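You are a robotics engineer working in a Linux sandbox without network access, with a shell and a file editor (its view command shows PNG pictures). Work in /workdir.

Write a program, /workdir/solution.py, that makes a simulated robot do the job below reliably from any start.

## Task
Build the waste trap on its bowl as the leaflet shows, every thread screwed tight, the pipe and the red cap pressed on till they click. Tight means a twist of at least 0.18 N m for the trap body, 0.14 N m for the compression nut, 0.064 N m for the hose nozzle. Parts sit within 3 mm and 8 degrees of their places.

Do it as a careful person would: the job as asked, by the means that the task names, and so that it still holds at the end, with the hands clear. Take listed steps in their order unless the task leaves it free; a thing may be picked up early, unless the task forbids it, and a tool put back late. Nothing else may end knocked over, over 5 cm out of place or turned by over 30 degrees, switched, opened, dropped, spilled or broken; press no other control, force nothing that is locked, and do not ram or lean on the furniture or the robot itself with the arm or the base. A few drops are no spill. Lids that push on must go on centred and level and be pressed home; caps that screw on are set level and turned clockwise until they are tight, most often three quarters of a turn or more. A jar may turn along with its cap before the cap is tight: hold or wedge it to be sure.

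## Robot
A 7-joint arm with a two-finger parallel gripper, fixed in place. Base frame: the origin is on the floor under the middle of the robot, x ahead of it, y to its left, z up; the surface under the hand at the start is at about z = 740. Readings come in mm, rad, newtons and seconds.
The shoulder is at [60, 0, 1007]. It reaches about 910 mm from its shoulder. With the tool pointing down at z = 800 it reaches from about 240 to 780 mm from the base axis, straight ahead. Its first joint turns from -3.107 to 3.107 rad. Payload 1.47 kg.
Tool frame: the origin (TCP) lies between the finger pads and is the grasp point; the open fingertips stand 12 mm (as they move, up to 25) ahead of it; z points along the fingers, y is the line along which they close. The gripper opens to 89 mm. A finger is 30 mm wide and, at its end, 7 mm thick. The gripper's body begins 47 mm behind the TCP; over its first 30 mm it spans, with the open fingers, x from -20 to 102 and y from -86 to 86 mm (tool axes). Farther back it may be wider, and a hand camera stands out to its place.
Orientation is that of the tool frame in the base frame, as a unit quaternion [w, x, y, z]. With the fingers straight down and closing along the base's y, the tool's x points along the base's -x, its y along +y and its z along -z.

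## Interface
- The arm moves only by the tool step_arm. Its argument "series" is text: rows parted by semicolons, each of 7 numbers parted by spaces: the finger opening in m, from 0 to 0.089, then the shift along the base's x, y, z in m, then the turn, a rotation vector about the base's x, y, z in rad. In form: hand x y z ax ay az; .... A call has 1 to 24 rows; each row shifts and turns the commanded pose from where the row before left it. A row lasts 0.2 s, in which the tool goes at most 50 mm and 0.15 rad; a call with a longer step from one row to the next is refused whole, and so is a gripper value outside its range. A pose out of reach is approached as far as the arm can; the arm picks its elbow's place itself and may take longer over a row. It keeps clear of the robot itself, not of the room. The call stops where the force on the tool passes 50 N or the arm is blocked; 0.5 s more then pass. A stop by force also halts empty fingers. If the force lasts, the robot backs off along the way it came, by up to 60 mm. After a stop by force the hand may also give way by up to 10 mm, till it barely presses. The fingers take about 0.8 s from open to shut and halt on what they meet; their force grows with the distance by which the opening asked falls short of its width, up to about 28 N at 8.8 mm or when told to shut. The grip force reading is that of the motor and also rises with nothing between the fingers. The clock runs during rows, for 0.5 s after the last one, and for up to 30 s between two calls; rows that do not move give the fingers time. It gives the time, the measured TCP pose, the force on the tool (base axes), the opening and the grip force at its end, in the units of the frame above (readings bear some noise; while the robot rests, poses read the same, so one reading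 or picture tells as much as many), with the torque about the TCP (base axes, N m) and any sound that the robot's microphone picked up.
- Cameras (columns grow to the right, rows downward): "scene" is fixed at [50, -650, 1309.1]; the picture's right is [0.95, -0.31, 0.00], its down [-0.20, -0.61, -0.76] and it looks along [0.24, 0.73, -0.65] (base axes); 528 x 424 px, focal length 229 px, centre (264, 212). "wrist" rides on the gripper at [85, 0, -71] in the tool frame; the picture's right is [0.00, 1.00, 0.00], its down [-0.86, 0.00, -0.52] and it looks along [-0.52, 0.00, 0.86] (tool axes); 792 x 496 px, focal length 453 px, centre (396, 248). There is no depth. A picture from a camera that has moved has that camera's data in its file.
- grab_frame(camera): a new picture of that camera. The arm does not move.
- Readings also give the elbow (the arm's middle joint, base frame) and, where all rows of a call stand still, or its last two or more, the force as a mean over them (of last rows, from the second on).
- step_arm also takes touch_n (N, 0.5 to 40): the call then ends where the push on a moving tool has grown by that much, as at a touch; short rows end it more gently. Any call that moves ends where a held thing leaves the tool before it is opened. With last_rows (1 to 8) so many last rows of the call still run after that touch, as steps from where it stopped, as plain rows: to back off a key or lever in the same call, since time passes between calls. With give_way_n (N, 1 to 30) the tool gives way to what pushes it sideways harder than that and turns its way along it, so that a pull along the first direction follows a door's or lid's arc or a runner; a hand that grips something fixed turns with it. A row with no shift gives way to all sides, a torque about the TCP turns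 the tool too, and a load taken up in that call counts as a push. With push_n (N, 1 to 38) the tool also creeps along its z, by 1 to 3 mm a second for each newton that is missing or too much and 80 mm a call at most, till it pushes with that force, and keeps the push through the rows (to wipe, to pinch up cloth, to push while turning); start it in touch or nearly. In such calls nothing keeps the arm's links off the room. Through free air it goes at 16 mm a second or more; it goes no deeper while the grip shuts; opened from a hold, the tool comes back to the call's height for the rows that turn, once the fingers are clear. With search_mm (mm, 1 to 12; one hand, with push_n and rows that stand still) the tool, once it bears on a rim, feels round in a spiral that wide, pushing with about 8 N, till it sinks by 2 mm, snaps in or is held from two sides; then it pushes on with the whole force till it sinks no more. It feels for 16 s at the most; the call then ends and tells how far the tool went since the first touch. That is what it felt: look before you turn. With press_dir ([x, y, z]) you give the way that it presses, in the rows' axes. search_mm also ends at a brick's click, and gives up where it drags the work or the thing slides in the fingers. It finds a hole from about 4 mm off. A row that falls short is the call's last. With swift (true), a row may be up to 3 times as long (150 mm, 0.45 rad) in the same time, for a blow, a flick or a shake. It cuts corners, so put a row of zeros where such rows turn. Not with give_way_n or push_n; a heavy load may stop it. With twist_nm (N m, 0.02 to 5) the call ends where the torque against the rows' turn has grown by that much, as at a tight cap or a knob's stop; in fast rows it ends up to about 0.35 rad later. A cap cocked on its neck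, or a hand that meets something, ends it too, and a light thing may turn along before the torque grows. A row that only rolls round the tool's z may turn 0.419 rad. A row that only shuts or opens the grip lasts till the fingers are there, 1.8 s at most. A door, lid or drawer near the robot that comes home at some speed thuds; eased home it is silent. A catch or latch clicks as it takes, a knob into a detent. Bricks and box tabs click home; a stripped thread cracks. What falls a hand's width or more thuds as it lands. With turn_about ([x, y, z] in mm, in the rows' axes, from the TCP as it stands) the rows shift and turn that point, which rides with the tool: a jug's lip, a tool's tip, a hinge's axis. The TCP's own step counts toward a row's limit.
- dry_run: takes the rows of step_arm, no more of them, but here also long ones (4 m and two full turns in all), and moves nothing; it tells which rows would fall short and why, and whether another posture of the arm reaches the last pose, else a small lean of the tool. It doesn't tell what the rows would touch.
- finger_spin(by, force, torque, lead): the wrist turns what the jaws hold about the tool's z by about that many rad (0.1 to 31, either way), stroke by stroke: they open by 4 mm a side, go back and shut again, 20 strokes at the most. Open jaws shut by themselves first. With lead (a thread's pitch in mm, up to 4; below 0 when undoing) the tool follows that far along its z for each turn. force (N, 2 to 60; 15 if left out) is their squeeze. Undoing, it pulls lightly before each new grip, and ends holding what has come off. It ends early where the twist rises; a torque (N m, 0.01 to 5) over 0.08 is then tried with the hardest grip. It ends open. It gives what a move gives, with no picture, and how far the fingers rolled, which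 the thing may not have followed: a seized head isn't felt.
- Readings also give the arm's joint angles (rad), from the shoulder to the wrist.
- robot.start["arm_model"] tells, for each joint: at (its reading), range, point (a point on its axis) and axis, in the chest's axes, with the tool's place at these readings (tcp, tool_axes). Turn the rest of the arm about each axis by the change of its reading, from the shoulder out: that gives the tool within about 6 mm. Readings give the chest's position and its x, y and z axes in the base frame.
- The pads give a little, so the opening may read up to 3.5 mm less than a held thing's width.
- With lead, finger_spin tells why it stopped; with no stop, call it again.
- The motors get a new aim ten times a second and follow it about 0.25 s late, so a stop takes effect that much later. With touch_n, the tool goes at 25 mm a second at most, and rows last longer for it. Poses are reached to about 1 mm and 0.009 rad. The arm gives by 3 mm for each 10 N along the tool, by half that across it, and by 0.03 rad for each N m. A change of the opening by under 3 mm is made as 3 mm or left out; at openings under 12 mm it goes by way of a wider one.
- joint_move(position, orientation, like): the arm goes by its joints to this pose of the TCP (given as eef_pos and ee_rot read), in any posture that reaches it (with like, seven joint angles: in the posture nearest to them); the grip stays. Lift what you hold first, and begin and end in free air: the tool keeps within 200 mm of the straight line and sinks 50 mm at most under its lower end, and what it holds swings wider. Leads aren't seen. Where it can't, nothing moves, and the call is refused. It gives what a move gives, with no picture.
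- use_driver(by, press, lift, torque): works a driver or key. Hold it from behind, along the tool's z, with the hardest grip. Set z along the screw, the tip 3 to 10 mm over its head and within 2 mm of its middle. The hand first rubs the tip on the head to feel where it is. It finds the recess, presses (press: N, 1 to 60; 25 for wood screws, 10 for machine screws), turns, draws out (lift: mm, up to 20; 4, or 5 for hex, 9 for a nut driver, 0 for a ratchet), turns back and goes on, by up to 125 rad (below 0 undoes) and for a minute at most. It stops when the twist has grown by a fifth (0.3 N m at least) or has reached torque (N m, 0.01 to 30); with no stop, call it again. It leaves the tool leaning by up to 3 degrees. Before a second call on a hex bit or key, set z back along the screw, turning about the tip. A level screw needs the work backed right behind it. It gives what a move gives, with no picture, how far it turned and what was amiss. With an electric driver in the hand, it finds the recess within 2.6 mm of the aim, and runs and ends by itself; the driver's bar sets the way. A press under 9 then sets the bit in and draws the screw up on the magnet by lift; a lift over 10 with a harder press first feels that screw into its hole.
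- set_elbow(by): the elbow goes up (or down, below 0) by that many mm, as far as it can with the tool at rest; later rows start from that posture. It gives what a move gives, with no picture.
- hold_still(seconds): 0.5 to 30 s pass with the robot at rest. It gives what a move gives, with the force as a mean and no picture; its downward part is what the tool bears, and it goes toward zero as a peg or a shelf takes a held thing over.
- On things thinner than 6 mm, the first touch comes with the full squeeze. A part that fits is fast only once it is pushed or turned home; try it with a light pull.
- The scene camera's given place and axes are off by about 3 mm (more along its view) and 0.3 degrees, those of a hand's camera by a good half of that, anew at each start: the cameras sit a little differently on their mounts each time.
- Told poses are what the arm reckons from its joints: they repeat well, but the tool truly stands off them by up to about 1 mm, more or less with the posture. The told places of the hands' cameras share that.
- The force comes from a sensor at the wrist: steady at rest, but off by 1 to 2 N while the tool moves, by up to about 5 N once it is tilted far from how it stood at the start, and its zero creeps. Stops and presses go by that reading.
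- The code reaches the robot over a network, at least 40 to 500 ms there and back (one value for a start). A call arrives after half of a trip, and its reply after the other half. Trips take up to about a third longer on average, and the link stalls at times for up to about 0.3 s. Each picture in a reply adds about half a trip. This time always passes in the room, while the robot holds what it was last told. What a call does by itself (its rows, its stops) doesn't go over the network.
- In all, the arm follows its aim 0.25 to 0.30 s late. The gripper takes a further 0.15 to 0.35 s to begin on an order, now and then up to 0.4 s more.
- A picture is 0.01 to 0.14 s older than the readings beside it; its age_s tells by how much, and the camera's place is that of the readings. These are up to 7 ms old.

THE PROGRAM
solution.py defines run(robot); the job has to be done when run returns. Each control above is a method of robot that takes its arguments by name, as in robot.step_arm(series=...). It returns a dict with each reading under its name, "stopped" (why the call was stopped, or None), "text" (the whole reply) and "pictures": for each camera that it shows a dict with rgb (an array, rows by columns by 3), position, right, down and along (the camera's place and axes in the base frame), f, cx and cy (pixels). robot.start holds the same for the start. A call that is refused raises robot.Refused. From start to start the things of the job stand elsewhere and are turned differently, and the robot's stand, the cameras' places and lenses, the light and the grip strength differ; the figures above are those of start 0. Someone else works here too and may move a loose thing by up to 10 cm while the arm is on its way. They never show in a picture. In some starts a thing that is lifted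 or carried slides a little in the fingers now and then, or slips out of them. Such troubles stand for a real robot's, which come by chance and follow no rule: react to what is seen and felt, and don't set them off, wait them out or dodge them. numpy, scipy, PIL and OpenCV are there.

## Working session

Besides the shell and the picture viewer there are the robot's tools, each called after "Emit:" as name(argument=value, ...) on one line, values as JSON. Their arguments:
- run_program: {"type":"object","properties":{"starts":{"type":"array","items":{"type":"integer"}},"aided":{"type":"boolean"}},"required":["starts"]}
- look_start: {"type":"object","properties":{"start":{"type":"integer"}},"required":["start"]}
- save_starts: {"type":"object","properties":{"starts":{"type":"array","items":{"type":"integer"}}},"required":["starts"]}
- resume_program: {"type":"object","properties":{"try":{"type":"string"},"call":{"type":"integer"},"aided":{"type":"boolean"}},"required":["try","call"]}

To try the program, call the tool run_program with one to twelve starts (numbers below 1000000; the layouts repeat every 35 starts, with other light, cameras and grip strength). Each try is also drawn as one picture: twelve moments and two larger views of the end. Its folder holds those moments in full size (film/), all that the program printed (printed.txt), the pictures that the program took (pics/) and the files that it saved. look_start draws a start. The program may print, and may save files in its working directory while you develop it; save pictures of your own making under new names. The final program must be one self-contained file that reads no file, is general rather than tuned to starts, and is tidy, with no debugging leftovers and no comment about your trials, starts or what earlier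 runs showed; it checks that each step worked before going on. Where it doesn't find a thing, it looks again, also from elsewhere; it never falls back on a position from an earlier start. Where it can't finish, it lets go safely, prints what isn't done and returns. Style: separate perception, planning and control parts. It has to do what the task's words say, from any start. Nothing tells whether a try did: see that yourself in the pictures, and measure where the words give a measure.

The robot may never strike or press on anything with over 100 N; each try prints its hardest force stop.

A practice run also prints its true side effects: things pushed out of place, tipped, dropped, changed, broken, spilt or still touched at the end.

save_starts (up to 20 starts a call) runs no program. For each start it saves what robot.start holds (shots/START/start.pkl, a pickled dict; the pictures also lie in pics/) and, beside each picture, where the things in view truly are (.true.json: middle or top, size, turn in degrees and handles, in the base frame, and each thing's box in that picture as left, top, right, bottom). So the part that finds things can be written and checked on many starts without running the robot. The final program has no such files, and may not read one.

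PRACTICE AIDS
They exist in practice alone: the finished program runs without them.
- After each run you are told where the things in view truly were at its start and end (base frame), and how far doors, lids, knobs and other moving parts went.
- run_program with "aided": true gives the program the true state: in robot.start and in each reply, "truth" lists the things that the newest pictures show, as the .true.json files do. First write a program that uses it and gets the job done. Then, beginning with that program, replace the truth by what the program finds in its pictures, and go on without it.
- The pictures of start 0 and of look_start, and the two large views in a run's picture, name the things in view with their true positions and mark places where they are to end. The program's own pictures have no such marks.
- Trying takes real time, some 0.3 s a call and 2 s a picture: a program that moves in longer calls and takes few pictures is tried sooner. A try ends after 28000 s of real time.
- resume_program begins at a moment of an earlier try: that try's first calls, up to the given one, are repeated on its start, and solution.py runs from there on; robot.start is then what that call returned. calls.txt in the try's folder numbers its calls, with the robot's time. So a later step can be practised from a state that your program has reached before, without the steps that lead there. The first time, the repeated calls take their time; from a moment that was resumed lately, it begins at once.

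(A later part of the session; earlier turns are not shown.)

```bash
cd /workdir; cat dev/src/50_control*; cat dev/src/15_kit*
```

```text
# ======================================================================================
# Control
# ======================================================================================

class Setback(Exception):
    """A step didn't work out, and things have to be looked at anew."""


class Arm:
    """The robot's controls, in terms of poses. It keeps both the pose last asked for (aim) and the one measured."""

    def __init__(self, robot):
        self.robot, self.clicks = robot, 0
        self.read(robot.start)
        self.aim, self.opening = self.pose, self.width

    def read(self, reply):
        w, *vector = reply['ee_rot']
        self.pose = Pose(reply['eef_pos'], Rotation.from_quat([*vector, w]).as_matrix())
        self.q, self.width, self.squeeze = np.array(reply['joint angles']), reply['grip_width'], reply['finger_force']
        self.force, self.torque = np.array(reply.get('mean force', reply['force'])), np.array(reply['wrist_torque'])

    def call(self, control, **arguments):
        try:
            reply = getattr(self.robot, control)(**arguments)
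        except self.robot.Refused as refusal:
            self.aim = self.pose
            raise Setback(f'a move was refused ({refusal})') from None
        heard = ' '.join(line for line in reply['text'].splitlines() if line.startswith('heard'))
        self.clicks += 'snap' in heard or 'click' in heard
        if 'eef_pos' in reply:
            self.read(reply)
        return reply

    def follow(self, poses, **options):
        """Goes through poses, a row for each. Gives why it was stopped, or None."""
        for first in range(0, len(poses), 24):
            rows, start = [], self.aim
            for pose in poses[first:first + 24]:
                shift, twist = np.round(pose.p - self.aim.p, 1), np.round(turn_vector(pose.R @ self.aim.R.T), 3)
                rows.append(' '.join(f'{x:.4f}' for x in (self.opening / 1000, *shift / 1000, *twist)))
                self.aim = Pose(self.aim.p + shift, turn(twist) @ self.aim.R)
            reply = self.call('step_arm', series='; '.join(rows), **options)
            stop = reply['stopped'] or ('out of reach' if 'out of reach' in reply['text'] else None)
            if stop:
                way, on_line = unit(self.aim.p - start.p), "on the row's line" in reply['text']
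                self.aim = Pose(start.p + way * (way @ (self.pose.p - start.p)), self.aim.R) if on_line else self.pose
                return stop
        return None

    def trace(self, goals, stride, **options):
        """Goes straight from one pose to the next, at most so many mm a row."""
        poses = [self.aim]
        for goal in goals:
            last = poses[-1]
            shift, twist = goal.p - last.p, turn_vector(goal.R @ last.R.T)
            count = int(max(np.linalg.norm(shift) / stride, np.linalg.norm(twist) / 0.1)) + 1
            poses += [Pose(last.p + share * shift, turn(share * twist) @ last.R) for share in np.arange(1, count + 1) / count]
        return self.follow(poses[1:], **options)

    def glide(self, goal, stride=25.0, **options):
        return self.trace([goal], stride, **options)

    def shift(self, by, stride=25.0, **options):
        return self.glide(self.aim.shifted(by), stride, **options)

    @property
    def empty(self):
        return self.width < 1.2 or self.squeeze < 4

    def rest(self, rows=2):
        self.follow([self.aim] * rows)
        return self.force

    def set_opening(self, opening):
        if abs(opening - self.opening) > 0.1:
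            self.opening = np.clip(opening, 0, 89)
            self.rest(1)

    def go_by_joints(self, tool, q):
        *vector, w = Rotation.from_matrix(tool.R).as_quat()
        stop = self.call('joint_move', position=tool.p.tolist(), orientation=[w, *vector], like=q.tolist())['stopped']
        self.aim = self.pose if stop else tool
        return stop

    def spin(self, angle, twist, pitch):
        """Screws on with the hardest grip, and ends open. Gives whether the twist came up to the one asked for."""
        reply = self.call('finger_spin', by=angle, force=60, torque=twist, lead=pitch)
        self.aim, self.opening = self.pose, self.width
        return 'rose to the torque' in reply['text']

    def frame(self):
        return self.call('grab_frame', camera='wrist')['pictures']['wrist']


class Hand:
    """What the arm does with things: carrying, gripping, setting down, screwing and pressing."""

    ROLL_LIMIT = 2.9        # of the last joint
    BRISK = 0.145           # how far the hand turns in a row where a thread runs free
    LAST_TURN = 1.3         # the roll that is kept in hand for tightening
    REGRIP = 9.0            # how much wider than a part the fingers open between two strokes

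    def __init__(self, arm, planner):
        self.arm, self.planner, self.world = arm, planner, planner.world
        self.grasp = None

    @property
    def held(self):
        """The pose of the part in the hand."""
        return self.arm.pose @ self.grasp.hold

    @property
    def upright(self):
        return angle_between(self.arm.pose.axis, -UP) < deg(6)

    # ---- moving

    def travel(self, tool, q=None):
        """Goes to a tool pose by a way that is clear of everything. A hand that is hemmed in edges out first."""
        arm, planner = self.arm, self.planner
        q = planner.chain.solve(Pose.stack([tool]))[0][0] if q is None else q
        for _ in range(3):
            if self.grasp and self.carry(tool, q) or self.go_over(tool, q):
                return
            arm.shift(planner.way_out(arm.pose, arm.opening, self.grasp), 4, touch_n=8)
            self.check_hold()
        planner.failed.append(tool)
        raise Setback('there is no clear way')

    def carry(self, tool, q):
        """Carries the held part low and slowly, so that it has not far to fall. False if that doesn't get it there."""
        arm = self.arm
        way = self.planner.low_way(arm.aim, arm.q, tool, q, self.grasp)
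        if way is None:
            return False
        stop = arm.trace(way, 40, touch_n=8)
        self.check_hold()
        if stop:
            nearest = np.argmin([np.linalg.norm(pose.p - arm.pose.p) for pose in way])
            arm.glide(way[max(nearest - 1, 0)], 8)
        return not stop

    def go_over(self, tool, q):
        """Goes high over everything: by the joints, or where that is refused in rows along the same way. False if there is none."""
        arm, chain = self.arm, self.planner.chain
        route = self.planner.route(arm.q, q, arm.opening, self.grasp)
        for posture in route or ():
            goal = tool if posture is route[-1] else chain.forward(posture)[0][0]
            try:
                stop = arm.go_by_joints(goal, posture)
            except Setback:
                stop = arm.trace([*chain.forward(np.linspace(arm.q, posture, 12)[1:-1])[0], goal], 25)
            self.check_hold()
            if stop:
                self.planner.failed.append(tool)
                raise Setback(f'the arm was stopped on its way ({stop})')
        return route is not None

    def picture(self, past_load=False):
        self.arm.rest(1)
        self.check_hold()
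        load = joined((self.grasp.part.shape, self.grasp.hold)) if past_load and self.grasp else None
        return Picture(self.arm.frame(), self.world.lens, self.arm.pose, self.arm.width, load)

    def withdraw(self, by=STANDOFF):
        self.arm.glide(self.arm.aim.backed(min(by, 12)), 4)
        if by > 12:
            self.arm.glide(self.arm.aim.backed(by - 12))

    def back_off(self):
        """Gets the hand, and what it holds, away from whatever is close to it."""
        arm, grasp = self.arm, self.grasp
        below, beside = self.planner.hand_room(Pose.stack([arm.pose]), arm.width)
        if grasp and clearance(self.held.apply(grasp.part.shape.cloud(8)), self.world.tower()) < 5:
            arm.shift((grasp.part.mouth + 10) * UP, 4, touch_n=20)
        elif not grasp and (below < 12 or beside < 20):
            self.withdraw(40)

    # ---- gripping

    def holds(self, grasp):
        return not self.arm.empty and grasp.width - 4 < self.arm.width < grasp.width + 2.5

    def check_hold(self):
        arm, grasp = self.arm, self.grasp
        if grasp is None or self.holds(grasp):
            return
        arm.rest(4)
        if arm.empty:
            self.world.left[grasp.part], self.grasp = self.held, None
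            raise Setback('it has left the fingers')
        if not self.holds(grasp):
            grasp.width, grasp.opening = arm.width + 1, max(grasp.opening, arm.width + 9)
            raise Setback('it has shifted in the fingers')

    def squeeze(self, grasp):
        self.arm.set_opening(grasp.width - WALL_SQUEEZE if grasp.part.ring else 0)
        return self.holds(grasp)

    def feel(self, goal, stride, force, expected):
        """Goes toward a goal till something is felt. A touch well short of where it is expected may be noise, and is tried again."""
        arm, way = self.arm, unit(goal.p - self.arm.aim.p)
        for _ in range(4):
            start = arm.pose.p
            felt = arm.glide(goal, stride, touch_n=force)
            if not felt or (expected.p - arm.pose.p) @ way < 1.5 or (arm.pose.p - start) @ way < 1:
                break
        return felt

    def close_on(self, grasp, pose):
        """Goes in from the standoff and shuts the fingers on a part. Inside a soft ring, a finger feels for the floor."""
        arm, tool, wall = self.arm, grasp.tool(pose), grasp.by_wall
        near, past = (tool.shifted(8 * pose.axis), tool.shifted(-3.5 * pose.axis)) if wall else (tool.backed(10), tool)
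        felt = arm.glide(near, 5, touch_n=6) or self.feel(past, 0.8 if wall else 2, 1.5 if wall else 4, tool)
        if felt and (tool.p - arm.pose.p) @ tool.axis > 2.8 or not self.squeeze(grasp):
            arm.set_opening(grasp.opening)
            self.withdraw()
            self.planner.failed.append(tool.backed(STANDOFF))
            raise Setback('the fingers missed it')
        self.grasp = Grasp(grasp.part, grasp.hold if wall and felt else arm.pose.inverse() @ pose, grasp.width, grasp.opening)

    def lift(self):
        """Draws the part off its peg, if it is on one, and up."""
        part, way = self.grasp.part, self.planner.way_up(self.grasp, self.held)
        self.world.loose.pop(part, None)
        self.world.perched.pop(part, None)
        self.arm.shift(way, 4)
        self.check_hold()

    def let_go(self):
        """Opens and withdraws. A soft ring may cling to the finger inside it; then it is gripped again."""
        arm, grasp = self.arm, self.grasp
        if grasp is None:
            return
        self.world.left[grasp.part], self.grasp = self.held, None
        arm.set_opening(grasp.width + 12 if grasp.by_wall else grasp.opening)
        if grasp.by_wall:
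            self.withdraw(14)
            self.grasp = grasp if self.squeeze(grasp) else None
        self.withdraw(STANDOFF - 25 * grasp.part.ring)

    def set_down(self, rest):
        """Lowers the held part onto the table till it, or a finger, touches, and lets go."""
        part = self.grasp.part
        self.touch_down(self.grasp.tool(rest).shifted(MOST_DROP * UP), 2, MOST_DROP + 12)
        self.let_go()
        if self.grasp is None:
            self.world.loose[part] = rest

    def shove(self, tool, shift):
        """Goes in from the standoff with the fingers shut, feels for the floor, and sweeps along just over it."""
        arm = self.arm
        felt = arm.glide(tool.backed(10), 5, touch_n=6) or arm.glide(tool, 1, touch_n=3) or arm.shift(-4 * UP, 0.8, touch_n=2)
        if not felt or np.linalg.norm(arm.pose.p - tool.p) < 5:
            arm.shift(1.2 * UP)
            arm.shift(shift, 4, touch_n=6)
            arm.shift(-2 * unit(shift))
        self.withdraw()

    # ---- pressing

    def press(self, force, floor, till_click=False):
        """Pushes straight down in small steps, up to a force or till the TCP is down at a height, and eases off.

        The arm yields aslant under a load, so each step leads against that, and gives way to any push from the side.
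        Gives the greatest force.
        """
        arm = self.arm
        zero, start, clicks = arm.rest(), arm.aim, arm.clicks
        slant, most = self.planner.chain.yielding(arm.q), 0.0
        for _ in range(70):
            load = arm.force - zero
            most = max(most, load[2])
            if load[2] > force or arm.pose.p[2] < floor or (till_click and arm.clicks > clicks):
                break
            step = 0.25 * load * [1, 1, 0] - np.clip(0.45 * (force - load[2]), 0.7, 2.0) * (slant if load[2] > 1 else UP)
            righted = turn(0.5 * turn_vector(start.R @ arm.pose.R.T) * (load[2] > 5))
            if arm.follow([Pose(arm.aim.p + step, righted @ arm.aim.R)]):
                break
        if most > 5:
            arm.glide(Pose(arm.pose.p, start.R), 5)
        return most

    def touch_down(self, tool, force, reach):
        """Comes down on a tool pose, and past it by a reach. Gives how far over the pose something was felt, or None."""
        arm = self.arm
        arm.glide(tool.shifted(5 * UP), 3, touch_n=force + 2)
        felt = self.feel(tool.shifted(-reach * UP), 1, force, tool)
        self.check_hold()
        return arm.pose.p[2] - tool.p[2] if felt else None

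    def spread(self, tool, opening):
        """Feels for a rim with the fingertips and parts them. If a ring has caught there, they stroke it off outward."""
        arm = self.arm
        over = self.touch_down(tool, 2, 1)
        if over is not None and over > 1:
            arm.shift(-UP)
            for wider in np.linspace(arm.opening, opening, 4)[1:]:
                sink, arm.opening = fingertip(arm.opening) - fingertip(wider), wider
                arm.follow([arm.aim.shifted(-sink * UP)] * 2)
        arm.set_opening(opening)

    # ---- screwing

    def turn_by(self, angle, stride, axis, lead, **options):
        """Turns the hand about an upright axis, clockwise from above, and sinks by the lead (mm for each rad)."""
        count = int(abs(angle) / stride - 1e-6) + 1
        start, roll = self.arm.aim, self.arm.q[6]
        poses = [start.turned(yawed(-a), axis).shifted(-lead * a * UP) for a in angle * np.arange(1, count + 1) / count]
        stop = self.arm.follow(poses, **options)
        return self.arm.q[6] - roll, stop

    def regrip(self, axis, roll):
        """Opens, brings the last joint to a roll, and grips again with the TCP on the axis."""
        arm, grasp, held = self.arm, self.grasp, self.held
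        arm.set_opening(grasp.width + self.REGRIP)
        arm.glide(Pose([*axis[:2], arm.pose.p[2]], swing(arm.aim.axis, -UP) @ arm.aim.R))
        self.turn_by(roll - arm.q[6], 0.4, arm.aim.p, 0)
        arm.set_opening(0)
        grasp.hold = arm.pose.inverse() @ held
        self.check_hold()

    def screw(self, free):
        """Screws the held part on: briskly for an angle that is known to be free, then with care. Gives whether it came tight."""
        arm, part = self.arm, self.grasp.part
        axis, lead = self.held.p, part.thread / THREAD_ANGLE
        low, high = self.planner.free_roll(arm.pose, arm.q, self.grasp, self.ROLL_LIMIT)
        while free > 0.1:
            if arm.q[6] > high - 0.45:
                self.regrip(axis, low)
            done, stop = self.turn_by(min(free, high - arm.q[6]), self.BRISK, axis, lead, twist_nm=part.firm)
            free = 0 if stop else free - max(done, 0.1)
        for _ in range(20):
            if arm.q[6] > high - self.LAST_TURN:
                self.regrip(axis, (low + high - self.LAST_TURN) / 2)
            if self.tighten(part):
                return True
        return False

    def tighten(self, part):
        """Turns a part on a little, and firmly home if it is then tight. Gives whether it is.

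        The firm twist is tried in short turns, since the stand may slip round before it is reached.
        """
        spin = functools.partial(self.arm.spin, pitch=2 * np.pi * part.thread / THREAD_ANGLE)
        if not spin(0.6, 1.15 * part.twist):
            return False
        spin(0.25, part.firm)
        return spin(0.25, part.firm) or spin(0.15, 1.15 * part.twist)

    def unscrew(self):
        """Undoes the held part, stroke by stroke, till it comes away at a light pull."""
        arm, part = self.arm, self.grasp.part
        axis, lead = self.held.p, part.thread / THREAD_ANGLE
        low, high = self.planner.free_roll(arm.pose, arm.q, self.grasp, self.ROLL_LIMIT)
        for angle in (THREAD_ANGLE + 0.8, np.pi, np.pi):
            while angle > 0.1:
                if arm.q[6] < low + 0.45:
                    self.regrip(axis, high)
                angle += min(self.turn_by(-min(angle, arm.q[6] - low), self.BRISK, axis, lead)[0], -0.1)
            start = arm.aim
            if not arm.shift(6 * UP, 1, touch_n=4):
                return self.lift()
            arm.glide(start, 2)
        raise Setback('it does not come undone')


def fingertip(opening):
    """How far the fingertips stand ahead of the TCP."""
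    return np.sqrt(55 ** 2 - (opening / 2 - 9.2) ** 2) - 29.8


@functools.lru_cache(maxsize=None)
def fingers(opening):
    """Both fingers in the tool frame: pads, the ribs behind them, and knuckles."""
    tip, pieces = fingertip(opening), []
    for side in (-1, 1):
        for half_width, ys, zs in ((15, (0, 7), (-36, 0)), (9, (7, 14), (-45, -10)), (13, (3, 29), (-62, -33))):
            pieces.append(Block((-half_width, half_width), side * (opening / 2 + np.array(ys)), tip + np.array(zs)))
    return Shape(*pieces)


CAMERA = Pose([85, 0, -71], pitched(deg(-31.11)) @ yawed(deg(90)))      # in the tool frame, as designed
PALM = Shape(Block((-20, 20), (-86, 86), (-95, -47)), Block((-38, 38), (-52, 52), (-165, -77)),
             Block((-47, 47), (-14, 14), (-28, 2), CAMERA), Block((20, 95), (-25, 25), (-135, -85)),
             Lathe([(0, -280), (48, -280), (48, -165), (0, -165)]))


# ======================================================================================
# The kit
# ======================================================================================

class Paint(enum.IntEnum):
    CLOTH, WOOD, GREY, GREEN, BLUE, RED, BROWN, BLACK = range(8)


@dataclass(eq=False)
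class Part:
    name: str
    shape: Shape
    paint: Paint
    seat: Pose                  # its place in the finished trap, in the stand's frame
    mouth: float                # how far over its seat it first meets the trap
    ring: bool = False          # it is thin and flat, and waits on a peg
    keyed: bool = False         # it has a side branch, so its turn about its axis matters
    lead_in: float = 0.0        # how far short of its mark it should come tight, since tightening what goes on it turns it on
    laid: float = np.pi / 2     # the tilt at which to lay it on its side, so that it stays there
    aslant: bool = False        # it may be set on the trap with the hand at a slant, and finished from above
    clicks: bool = False        # it is a push fit
    grip: tuple = None          # to hold it across: radius of the band, and the fingertips' height on it
    wall: tuple = None          # to hold a ring by its wall: inner and outer radius
    lean: float = 0.0           # how far the hand leans to get under that wall while the ring is on its peg
    thread: float = 0.0         # how far it sinks while it is screwed on
    twist: float = 0.0          # the twist at which it counts as tight (N m)
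    firm: float = 0.0           # the twist that takes it to the end of its thread, so that it stays tight
    thumb: tuple = None         # to press it down with the fingertips: their opening, and their height on it
    rim: tuple = None           # likewise, to feel whether it has caught on the rim that it goes over
    snags: tuple = ()           # how it may catch on the trap: tilted so far, so far aside and so far over its seat

    def by_wall(self, width):
        """Whether fingers that are so far apart hold it by its wall."""
        return self.ring and width < self.wall[0]


BRANCH = 66.0       # from the pipe's axis to its spigot's
THREAD_ANGLE = 6 * np.pi        # how far each thread turns till it is tight
PEG = 26.0          # height of the rings on their pegs
BOSS = 2.0          # how far a peg stands up inside its ring

SEAL = Part('sealing ring', SEALING_RING, Paint.BLACK, Pose([0, 0, 46]), 15,
            ring=True, wall=(24.4, 28.9), lean=deg(22), thumb=(52, SEALING_RING.height), rim=(40, 15),
            snags=((deg(16), 1, 8.5), (deg(52), 13.5, 4)))
TRAP = Part('trap body', BODY, Paint.GREY, Pose([0, 0, 50], yawed(deg(90))), 11,
            keyed=True, lead_in=deg(5), grip=(24.8, 56), thread=9, twist=0.18, firm=0.32)
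WASHER = Part('compression washer', BLUE_WASHER, Paint.BLUE, Pose([0, 0, 116.2]), 3.8,
              ring=True, wall=(20, 22.7), thumb=(40, BLUE_WASHER.height))
LOCKNUT = Part('compression nut', NUT, Paint.GREY, Pose([0, 0, 109]), 11,
               grip=(28.3, 3), thread=9, twist=0.14, firm=0.3)
INLET = Part('inlet pipe', PIPE, Paint.GREY, Pose([0, 0, 90], yawed(deg(180))), 37,
             keyed=True, aslant=True, clicks=True, grip=(27.3, 77), thumb=(15, 80))
SPOUT = Part('hose nozzle', NOZZLE, Paint.GREY, Pose([-BRANCH, 0, 151]), 11,
             laid=deg(100), aslant=True, grip=(14.3, 3), thread=7, twist=0.064, firm=0.18)
PLUG = Part('red cap', CAP, Paint.RED, Pose([-BRANCH, 0, 175]), 10,
            laid=deg(102), aslant=True, clicks=True, grip=(11.8, 2), thumb=(0, CAP.height))
GASKET = Part('flat washer', FLAT_WASHER, Paint.BROWN, Pose([0, 0, 170]), 10,
              ring=True, grip=(22.9, -0.3), wall=(18.3, 22.9), thumb=(15, FLAT_WASHER.height))
PARTS = (SEAL, TRAP, WASHER, LOCKNUT, INLET, SPOUT, PLUG, GASKET)       # in the leaflet's order
```

```bash
cd /workdir; cat dev/src/60_job*
```

```text
# ======================================================================================
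# The job
# ======================================================================================

class Scout:
    """Takes the camera to things, and keeps the world up to date with what it shows."""

    MOST_SURVEYS = 8
    NEAR, FAR = 250, 430        # distances to look from

    def __init__(self, hand):
        self.hand, self.arm, self.planner, self.world = hand, hand.arm, hand.planner, hand.world
        self.surveys = 0

    def survey(self):
        """Looks the whole table over."""
        if self.surveys == self.MOST_SURVEYS:
            raise Setback('it is nowhere on the table')
        world, pictures, tools = self.world, [], self.planner.sweep(self.surveys % 2)
        self.surveys += 1
        self.arm.set_opening(89)
        for tool, q, reached in zip(tools, *self.planner.chain.solve(tools)):
            if reached:
                if pictures or world.stand is None:
                    self.arm.go_by_joints(tool, q)
                else:
                    self.hand.travel(tool, q)
                pictures.append(self.hand.picture())
        if not world.read_layout(pictures, self.arm.width):
            raise Setback("the bowl's stand is not to be seen")
        world.read_parts(pictures, [part for part in PARTS if part not in world.built])

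    def look_at(self, target, distance, but=None):
        """Two pictures of a point, from well apart."""
        pictures = []
        for tool, q in self.planner.views(target, distance, but, self.hand.grasp is not None):
            self.hand.travel(tool, q)
            pictures.append(self.hand.picture(past_load=True))
        return pictures

    def find_stand(self):
        """Finds the stand after it has been moved."""
        for distance in (370, 430, 490):
            pictures = self.look_at(self.world.stand.p + 40 * UP, distance)
            if pictures and self.world.read_stand(pictures):
                return
        raise Setback("the bowl's stand is not to be seen")

    def locate(self, part):
        """Finds a part from close by: on the trap if it left the hand there, else on the table."""
        world = self.world
        if part not in world.perched and part in world.left and flat_distance(world.left[part].p, world.seat(part).p) < 45:
            world.perched[part] = Pose(world.home(part).p, yawed(world.left[part].yaw - world.stand.yaw))
        pose = self.inspect(part) if part in world.perched else None
        return self.find_loose(part) if pose is None else pose

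    def find_loose(self, part):
        """Looks for a part where it was, then round there, then all over the table."""
        world, distance, surveys = self.world, self.NEAR, self.surveys
        self.arm.set_opening(89)
        target = self.last_place(part)
        for _ in range(8):
            if target is None:
                if self.surveys > surveys + 1:
                    break
                self.survey()
                target, distance = self.last_place(part) if part in world.loose else None, self.NEAR
                continue
            pictures = self.look_at(target, distance, part)
            if world.stand_has_moved(pictures):
                self.find_stand()
            world.read_parts(pictures, world.moved_parts(pictures, part))
            sighting = search(part, pictures, world)
            if sighting:
                world.loose[part] = sighting.pose
                if distance == self.NEAR and flat_distance(self.last_place(part), target) < 60:
                    world.left.pop(part, None)
                    return sighting.pose
                target, distance = self.last_place(part), self.NEAR
            else:
                world.loose.pop(part, None)
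                self.planner.failed.extend(picture.tool for picture in pictures)
                target, distance = (target if distance == self.NEAR else None), self.FAR
        if part in world.left:
            world.perched[part] = world.home(part)      # it may yet have caught on the trap
        raise Setback('it is not to be seen')

    def last_place(self, part):
        if part in self.world.loose:
            return self.world.loose[part].apply(part.shape.middle)
        if part in self.world.left:
            return np.array([*self.world.left[part].apply(part.shape.middle)[:2], TABLE + 2 * SLAB])
        return None

    def confirm(self, part):
        """Looks at a part once more from the standoff."""
        pose = self.world.recheck(part, self.hand.picture())
        if pose is None:
            self.planner.failed.append(self.arm.pose)
            raise Setback('it is no longer where it was')
        return pose

    def measure_hold(self, picture):
        grasp = self.hand.grasp
        grasp.hold = read_hold(grasp.part, grasp.hold, self.arm.pose, picture)

    def inspect(self, part):
        """The pose of the part that was put on the trap, or None if it isn't there."""
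        world = self.world
        self.arm.set_opening(89)
        for _ in range(2):
            pictures = self.look_at(world.seat(part).apply(part.shape.middle), 210, part)
            if pictures and world.track_stand(pictures, [(part.shape, world.stand @ world.perched[part])]):
                world.read_yaws(pictures)
                sighting = world.read_on_trap(part, (world.stand @ world.perched.pop(part)).yaw, pictures)
                if sighting:
                    world.perched[part] = world.stand.inverse() @ sighting.pose
                return sighting and sighting.pose
            self.find_stand()
        raise Setback('the trap could not be measured')

    def sight_trap(self, part):
        """Measures the trap, with a part on it, from where the hand is."""
        picture = self.hand.picture()
        if not self.world.track_stand([picture], [(part.shape, self.world.stand @ self.world.perched[part])]):
            raise Setback('the trap has been moved')
        return picture


class Job:
    """Builds the trap, part by part."""

    TRIES = 10              # for each part
    CLICK_FORCE = 46.0      # a push fit goes home under less than this
    THUMB_FORCE = 12.0      # to press down what has no click to pass

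    def __init__(self, robot):
        self.arm, self.world = Arm(robot), World()
        self.planner = Planner(Chain(robot.start), self.world)
        self.hand = Hand(self.arm, self.planner)
        self.scout = Scout(self.hand)
        self.clicks = 0         # how many clicks had been heard when the part at hand was picked up
        self.doubts = 0         # how often it has been taken home and yet not seen to sit right

    def run(self):
        for part in PARTS:
            if not self.fit(part):
                break
        self.stand_clear()
        left = [part.name for part in PARTS if part not in self.world.built]
        print('Not done: ' + ', '.join(left) + '.' if left else 'The trap is built.')

    def fit(self, part):
        """Gets a part home. After a setback it goes on from how things then stand."""
        self.planner.failed.clear()
        self.doubts = 0
        for _ in range(self.TRIES):
            try:
                self.bring(part)
                self.finish(part)
                return True
            except Setback as setback:
                print(f'{part.name}: {setback}')
                self.recover()
        return False

    def recover(self):
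        """Backs off, and sets down what the hand still holds."""
        hand, planner = self.hand, self.planner
        if self.world.stand is None:
            return
        try:
            if hand.grasp and hand.grasp.part in self.world.perched:
                hand.let_go()
            hand.back_off()
            if hand.grasp:
                part, pose = hand.grasp.part, hand.held
                turns = [resting_turn(hand.grasp, tilts) for tilts in ([0], [part.laid, -part.laid], [np.pi])][part is INLET:]
                turns += [pose.R, DOWN @ hand.grasp.hold.R]
                rests = (planner.resting_place(hand.grasp, R, planner.spots(part, pose.p)) for R in turns)
                rest = next((rest for rest in rests if rest is not None), None)
                if rest is not None:
                    self.put_down(rest)
        except Setback as setback:
            print(setback)

    def stand_clear(self):
        """Leaves the hand empty and well over everything."""
        arm, hand = self.arm, self.hand
        if self.world.stand is None:
            return
        try:
            if hand.grasp:
                hand.touch_down(arm.aim.shifted(-10 * UP), 3, arm.pose.p[2] - TABLE)
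                hand.let_go()
            q = self.planner.raised(arm.q, self.world.top() + 80, arm.opening, None)
            if q is not None:
                hand.go_over(self.planner.chain.forward(q)[0][0], q)
        except Setback as setback:
            print(setback)

    # ---- from the table to the trap

    def bring(self, part):
        """Gets a part onto the trap, after turning it or fetching it nearer if need be."""
        for _ in range(4):
            if self.hand.grasp:
                break
            pose = self.scout.locate(part)
            if self.world.entered(part, pose):
                self.world.loose.pop(part, None)
                self.world.perched[part] = self.world.stand.inverse() @ pose
                return
            self.world.loose[part] = pose = self.world.unsunk(part, pose)
            transfer = self.planner.transfer(part, pose, self.arm.q)
            if transfer is None:
                self.shove(part)
                continue
            self.pick(transfer.grasp)
            if transfer.rest is not None:
                self.put_down(transfer.rest)
        if self.hand.grasp is None:
            raise Setback('it does not come to lie as it should')
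        self.set_on()

    def shove(self, part):
        """Slides a part that can't be gripped where it lies to a better place."""
        pose = self.world.loose[part]
        self.planner.failed.clear()
        stroke = self.planner.shove(part, pose, self.arm.q)
        if stroke is None:
            raise Setback('there is no way to grip it')
        tool, shift = stroke
        self.arm.set_opening(0)
        self.hand.travel(tool.backed(STANDOFF))
        self.hand.shove(tool, shift)
        self.world.loose[part] = pose.shifted(shift)

    def pick(self, grasp):
        part, hand = grasp.part, self.hand
        self.arm.set_opening(grasp.opening)
        hand.travel(grasp.tool(self.world.loose[part]).backed(STANDOFF))
        hand.close_on(grasp, self.planner.above_floor(grasp, self.scout.confirm(part)))
        hand.lift()
        self.clicks = self.arm.clicks
        self.scout.measure_hold(hand.picture())

    def put_down(self, rest):
        hand = self.hand
        hand.travel(hand.grasp.tool(rest).shifted(30 * UP))
        self.scout.measure_hold(hand.picture())
        hand.set_down(rest)

    def hover(self):
        """Holds the part over its seat, and measures both. Gives the pose that it would have on the seat."""
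        hand, world, grasp = self.hand, self.world, self.hand.grasp
        part = grasp.part
        for _ in range(5):
            pose = self.planner.over_seat(grasp)
            if pose is None:
                raise Setback('the trap is out of reach in this grasp')
            hand.travel(grasp.tool(pose).shifted((part.mouth + HOVER) * UP))
            picture, pose = hand.picture(), world.stand.inverse() @ pose
            self.scout.measure_hold(picture)
            held = hand.held
            if not world.track_stand([picture], [(part.shape, held)]):
                self.scout.find_stand()
            elif flat_distance(held.p, (world.stand @ pose).p) < 5 and held.tilt < deg(5):
                return world.stand @ pose
        raise Setback('the trap could not be measured')

    def lower(self, seat):
        """Lowers the held part onto the trap. Gives whether it has met the trap as it should."""
        hand, grasp, part = self.hand, self.hand.grasp, self.hand.grasp.part
        if part.clicks or part.aslant and not hand.upright:
            tool = grasp.tool(seat.shifted((4 if part is INLET else max(part.thread - 2, 0)) * UP))
            entry = grasp.tool(seat.shifted(part.mouth * UP))
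            if hand.touch_down(entry, 3, entry.p[2] - tool.p[2]) is not None:
                hand.press(15 if part is INLET else 6, tool.p[2] + 2)
            return self.world.entered(part, hand.held) and not self.world.stand_has_moved([hand.picture()])
        entry, dip = seat.shifted(part.mouth * UP), 0.0
        if grasp.by_wall:       # its far side dips, and the more so if a leaning hand's outer finger would meet the trap first
            dip = deg(4) + 0.6 * max(angle_between(grasp.hold.axis, -UP) - part.lean, 0) * (part is not SEAL)
            entry = entry.turned(turn(dip * unit(np.cross(grasp.tool(entry).p - entry.p, UP))), entry.p)
        over = hand.touch_down(grasp.tool(entry), 1.5 if part.ring else 3, 7)
        return over is not None and over < (2 + 15 * dip if grasp.by_wall else 3 if part.ring else 1.5)

    def set_on(self):
        """Puts the held part on the trap, as far as this grasp takes it."""
        arm, hand, world, part = self.arm, self.hand, self.world, self.hand.grasp.part
        for _ in range(3):
            seat, height = self.hover(), arm.aim.p[2]
            if self.lower(seat):
                pose = world.stand.inverse() @ hand.held
                if part.ring:
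                    hand.let_go()
                if not (part.ring and hand.grasp):
                    world.perched[part] = pose
                    return
            arm.shift((height - arm.aim.p[2]) * UP, 4)
        raise Setback('it does not go on')

    # ---- home

    def finish(self, part):
        """Takes the part that sits on the trap home, and checks the result."""
        world = self.world
        (self.screw_home if part.thread else self.press_home)(part)
        world.perched[part] = world.home(part)
        seen = self.scout.inspect(part)
        if seen is None:
            raise Setback('it is not on the trap')
        miss = world.seat(part).inverse() @ seen
        slack = 2.5 if self.doubts < 3 else 4.0     # what stays so after being taken home again and again is the camera's error
        if np.hypot(*miss.p[:2]) > slack or not -5 < miss.p[2] < slack or miss.tilt > deg(2.4 * slack):
            self.doubts += 1
            raise Setback('it does not sit as it should')
        if part.keyed and abs(miss.yaw - part.lead_in) > deg(4 if part.thread else 7):
            if part.thread:
                self.planner.overrun -= np.clip(miss.yaw - part.lead_in, -deg(6), deg(6)) / 2
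                self.regrasp(part)
                self.hand.unscrew()
            raise Setback('it does not face as it should')
        del world.perched[part]
        world.built[part] = world.home(part) @ Pose(R=yawed(miss.yaw * part.keyed))

    def regrasp(self, part, roll=0.0):
        """Takes the part that sits on the trap from straight above, with room for a roll."""
        arm, hand, world, (radius, height) = self.arm, self.hand, self.world, part.grip
        hand.let_go()
        opening, pose = 2 * radius + Hand.REGRIP, Pose(world.perched[part].p, yawed(world.perched[part].yaw))
        tool = self.planner.from_above(part, opening, world.stand @ pose, height, roll)
        if tool is None:
            raise Setback('the trap is out of reach')
        arm.set_opening(opening)
        hand.travel(tool.backed(STANDOFF))
        grasp = Grasp(part, tool.inverse() @ world.stand @ pose, 2 * radius, opening)
        picture = self.scout.sight_trap(part)
        seen = refine(part.shape, world.stand @ pose, [picture], SEATED, (7, 5, 3, 2, 1.5))[0]
        hand.close_on(grasp, Pose(seen.p, yawed(seen.yaw if part.keyed else (world.stand @ pose).yaw)))

    def screw_home(self, part):
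        """Screws a part tight. One that has only just been set on has all its thread to go; else its height tells."""
        arm, hand, world = self.arm, self.hand, self.world
        height = min(world.perched[part].p[2] - world.home(part).p[2], part.thread)
        free = THREAD_ANGLE - 0.45 if hand.grasp else THREAD_ANGLE * max(height - 1.5, 0) / part.thread
        if hand.grasp is None or not hand.upright:
            self.regrasp(part)
        hand.press(3, arm.pose.p[2] - 4)
        if not hand.screw(free):
            raise Setback('it did not come tight')
        hand.let_go()

    def face(self, part):
        """Turns a part that sits loosely on the trap to its mark. It springs back a little when it is let go."""
        hand, world = self.hand, self.world
        for _ in range(4):
            seen = self.scout.inspect(part)
            if seen is None or not world.entered(part, seen):
                raise Setback('it is not on the trap')
            roll = wrap(seen.yaw - world.seat(part).yaw)
            if abs(roll) < deg(2):
                return
            self.regrasp(part, roll)
            hand.turn_by(wrap(hand.held.yaw - world.seat(part).yaw) + np.sign(roll) * deg(1.5), 0.1, hand.held.p, 0, twist_nm=0.5)
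            world.perched[part] = world.stand.inverse() @ hand.held
            hand.let_go()
        if abs(roll) > deg(5):
            raise Setback('it does not turn')

    def press_home(self, part):
        """Presses a part down: a push fit till it clicks, and a ring till it lies flat."""
        arm = self.arm
        self.hand.let_go()
        if part.keyed and arm.clicks == self.clicks:
            self.face(part)
        if part.clicks:
            wanted = self.CLICK_FORCE if arm.clicks == self.clicks else self.THUMB_FORCE
            force, _ = self.thumb(part, wanted)
            if arm.clicks == self.clicks and force < wanted - 2:
                raise Setback('it did not click')
            return
        pose = self.world.stand @ self.world.perched[part]
        high_side = bearing(pose.axis if pose.tilt > deg(8) else arm.pose.R[:, 1])
        if not any(self.thumb(part, self.THUMB_FORCE, across)[1] < 2 for across in heading(high_side + deg([0, 90, 45, 135]))):
            raise Setback('it does not go down')

    def thumb(self, part, force, across=None):
        """Presses the part on the trap down with the fingertips, unless it is felt to lie flat already.

        Gives the force, and how far over its seat it then is.
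        """
        arm, hand, world = self.arm, self.hand, self.world
        planned, (opening, height) = world.seat(part), part.thumb
        tool = self.planner.from_above(part, opening, planned, height, across=across)
        if tool is None:
            raise Setback('the trap is out of reach')
        arm.set_opening(opening)
        hand.travel(tool.backed(30))
        self.scout.sight_trap(part)
        tool = tool.shifted(world.seat(part).p - planned.p)
        if part.rim:
            narrow, level = part.rim
            arm.set_opening(narrow)
            hand.spread(tool.shifted((level + fingertip(narrow) - height - fingertip(opening)) * UP), opening)
        over = hand.touch_down(tool, 2, 6)
        if over is None or part.clicks and over > 0.6 * part.mouth:
            raise Setback('the fingers did not meet it where they should')
        force = hand.press(force, tool.p[2] - 10, till_click=part.clicks) if part.clicks or over > 1 else 0
        over = arm.pose.p[2] - tool.p[2]
        hand.withdraw(30)
        return force, over


def run(robot):
    Job(robot).run()
```

```bash
cd /workdir; grep -n "BODY\b" -A8 dev/src/10_shapes.py | head -60; grep -n "def from_above" -A28 dev/src/40_plan.py; grep -n "def free_roll" -A22 dev/src/40_plan.py; grep -n "def over_seat" -A28 dev/src/40_plan.py; grep -n overrun dev/src/*; cat solution.py | head -5; ls runs | tail -8
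```

```text
202:BODY = Shape(Lathe([(24.7, 0), (29.9, 0), (29.9, 14), (26.9, 14), (26.9, 52.5), (24.8, 54), (24.8, 70), (23.2, 70),
203-                    (23.2, 66.2), (20.1, 66.2), (20.1, 14), (24.7, 14)]),
204-             Lathe([(15, 24), (18.9, 24), (18.9, 41.8), (21.9, 41.8), (21.9, 56), (16.7, 56), (16.7, 45), (15, 45)],
205-                   sideways(33)))
206-BLUE_WASHER = Shape(Lathe([(20, 0), (22.4, 0), (22.7, 6.5), (22.2, 7), (20.5, 7), (20, 6.5)]))
207-NUT = Shape(Lathe([(25.6, 0), (28.3, 0), (28.3, 16.5), (27, 18), (21.5, 18), (20.6, 17), (20.6, 15), (25.6, 15)]))
208-PIPE = Shape(Lathe([(17, 0), (19, 0), (19.9, 1), (19.9, 76), (27.3, 76), (27.3, 90), (23.5, 90), (23.5, 80), (17, 80)]),
209-             Lathe([(0, 18), (9.5, 18), (9.5, 60), (0, 60)], sideways(52)),
210-             Lathe([(0, 42.5), (10.9, 45), (10.9, 70.5), (9.5, 72), (7.3, 72), (7.3, 55), (0, 55)], Pose([66, 0, 0])))
391:    def from_above(self, part, opening, pose, height, roll=0.0, across=None):
392-        """The best tool pose straight over a part on the trap, with the fingertips at a height over its foot, or None.
393-
394-        It leaves room to turn the part clockwise by a roll, and has the fingers across a direction if it can.
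395-        """
396-        tools = Pose(np.tile(pose.p + (height + fingertip(opening)) * UP, (24, 1)), yawed(deg(np.arange(0, 360, 15))) @ DOWN)
397-        own = [(Shape(*part.shape.pieces[1:]), pose)] if part.keyed else []
398-        room = np.minimum(self.hand_room(tools, opening, part, own)[1], 12)
399-        q, cost = self.reach(tools.backed(STANDOFF), [tools])
400-        cost += 0.05 * (room.max() - room) + np.where(np.abs(q[:, 6] + roll) < 2.75, 0, np.inf)
401-        cost += 0 if across is None else 0.5 * (tools.R[:, :, 0] @ across) ** 2
402-        for share in (1 / 3, 2 / 3, 1):
403-            cost += 0.1 * (12 - clearance(Pose(tools.p, yawed(-share * roll) @ tools.R).apply(PALM.cloud(14)), self.world.leaflet, 12.0))
404-        return tools[cost.argmin()] if np.isfinite(cost.min()) else None
405-
406-    def above_floor(self, grasp, pose):
407-        """A part's pose, raised as far as the fingers need to stay off the table."""
408-        below = self.hand_room(Pose.stack([grasp.tool(pose)]), grasp.opening, grasp.part)[0][0]
409-        return pose if grasp.part.ring else pose.shifted(max(1.2 - below, 0) * UP)
410-
411-    def free_roll(self, tool, q, grasp, limit):
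412-        """The range of the last joint over which the hand can turn without touching anything."""
413-        rolls = np.linspace(-limit, limit, 59)
414-        tools = Pose(np.tile(tool.p - grasp.part.thread * UP, (len(rolls), 1)), yawed(q[6] - rolls) @ tool.R)
415-        palms = tools.apply(PALM.cloud(14))
416-        barred = rolls[clearance(palms, self.world.obstacles(grasp.part)) < 12]
417-        return max([-limit, *barred[barred < q[6]] + 0.1]), min([limit, *barred[barred > q[6]] - 0.1])
418-
419-    def rate_places(self, part, points):
411:    def free_roll(self, tool, q, grasp, limit):
412-        """The range of the last joint over which the hand can turn without touching anything."""
413-        rolls = np.linspace(-limit, limit, 59)
414-        tools = Pose(np.tile(tool.p - grasp.part.thread * UP, (len(rolls), 1)), yawed(q[6] - rolls) @ tool.R)
415-        palms = tools.apply(PALM.cloud(14))
416-        barred = rolls[clearance(palms, self.world.obstacles(grasp.part)) < 12]
417-        return max([-limit, *barred[barred < q[6]] + 0.1]), min([limit, *barred[barred > q[6]] - 0.1])
418-
419-    def rate_places(self, part, points):
420-        """How good places are to grip a part at (roomy, easy to reach, far from edges), and whether it can be set down there."""
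421-        world, inside = self.world, inside_by(self.world.outline, points)
422-        level = np.minimum(inside - 25, world.from_slab_edges(points))
423-        room = clearance(points[:, None] + np.outer([10, 40, 80], UP), world.obstacles(part), 200.0)
424-        merit = np.minimum(room, 120) + np.minimum(level, part.shape.radius + 30)
425-        merit += 0.3 * (np.minimum(inside, 180) + np.minimum(flat_distance(points, world.stand.p), 230))
426-        need = np.minimum(part.shape.radius + 15, 45)
427-        return merit - 0.25 * np.abs(flat_distance(points, self.chain.shoulder) - 510), (level > need - 10) & (room > need)
428-
429-    def spots(self, part, origin):
430-        """Places to set a part down; first the good ones that are near an origin and the trap."""
431-        radii, angles = (a.ravel() for a in np.meshgrid(np.arange(380, 641, 20), deg(np.arange(-70, 131, 2))))
432-        points = self.chain.shoulder * [1, 1, 0] + radii[:, None] * heading(angles)
433-        points[:, 2] = self.world.floor(points)
373:    def over_seat(self, grasp):
374-        """The best pose in which to set a held part on the trap, at its seat's height, or None.
375-
376-        The camera has to have the trap in view. The pipe may go in at another yaw, since it can be turned afterwards.
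377-        """
378-        part, seat = grasp.part, self.world.seat(grasp.part)
379-        _, down, along = CAMERA.local(grasp.hold.apply(-(HOVER + 10) * UP))
380-        if abs(down) > 0.5 * along:
381-            return None
382-        yaws = np.array([part.lead_in + self.overrun]) if part is TRAP else deg(np.arange(-180, 180, 15))
383-        poses = seat @ Pose(np.zeros((len(yaws), 3)), yawed(yaws))
384-        tools = grasp.tool(poses)
385-        cost = self.reach(tools.shifted((part.mouth + HOVER) * UP), [tools])[1]
386-        room = self.hand_room(tools.shifted((part.mouth + 7 if part.ring else 3 * part.clicks) * UP), grasp.opening, part)[1]
387-        cost += np.where(room > (-10 if grasp.by_wall else 0.5), 0.03 * np.maximum(10 - room, 0), np.inf)
388-        cost += (0.2 * (yaws != 0) + 0.05 * np.abs(yaws)) * part.keyed
389-        return poses[cost.argmin()] if np.isfinite(cost.min()) else None
390-
391-    def from_above(self, part, opening, pose, height, roll=0.0, across=None):
392-        """The best tool pose straight over a part on the trap, with the fingertips at a height over its foot, or None.
393-
394-        It leaves room to turn the part clockwise by a roll, and has the fingers across a direction if it can.
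395-        """
396-        tools = Pose(np.tile(pose.p + (height + fingertip(opening)) * UP, (24, 1)), yawed(deg(np.arange(0, 360, 15))) @ DOWN)
397-        own = [(Shape(*part.shape.pieces[1:]), pose)] if part.keyed else []
398-        room = np.minimum(self.hand_room(tools, opening, part, own)[1], 12)
399-        q, cost = self.reach(tools.backed(STANDOFF), [tools])
400-        cost += 0.05 * (room.max() - room) + np.where(np.abs(q[:, 6] + roll) < 2.75, 0, np.inf)
401-        cost += 0 if across is None else 0.5 * (tools.R[:, :, 0] @ across) ** 2
dev/src/40_plan.py:170:        self.overrun = deg(2)   # how far past the yaw at which it was set on the trap body comes tight
dev/src/40_plan.py:382:        yaws = np.array([part.lead_in + self.overrun]) if part is TRAP else deg(np.arange(-180, 180, 15))
dev/src/60_job.py:322:                self.planner.overrun -= np.clip(miss.yaw - part.lead_in, -deg(6), deg(6)) / 2
"""Builds the waste trap on its bowl as the leaflet shows.

Sections: geometry, the kit's shapes, perception, planning, control, and the job itself.
Lengths are in mm and angles in rad; poses are in the base frame unless said otherwise.
"""
079_start352
079_start353
079_start354
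080_start351
081_start351
082_start351
083_start351
084_start351
```

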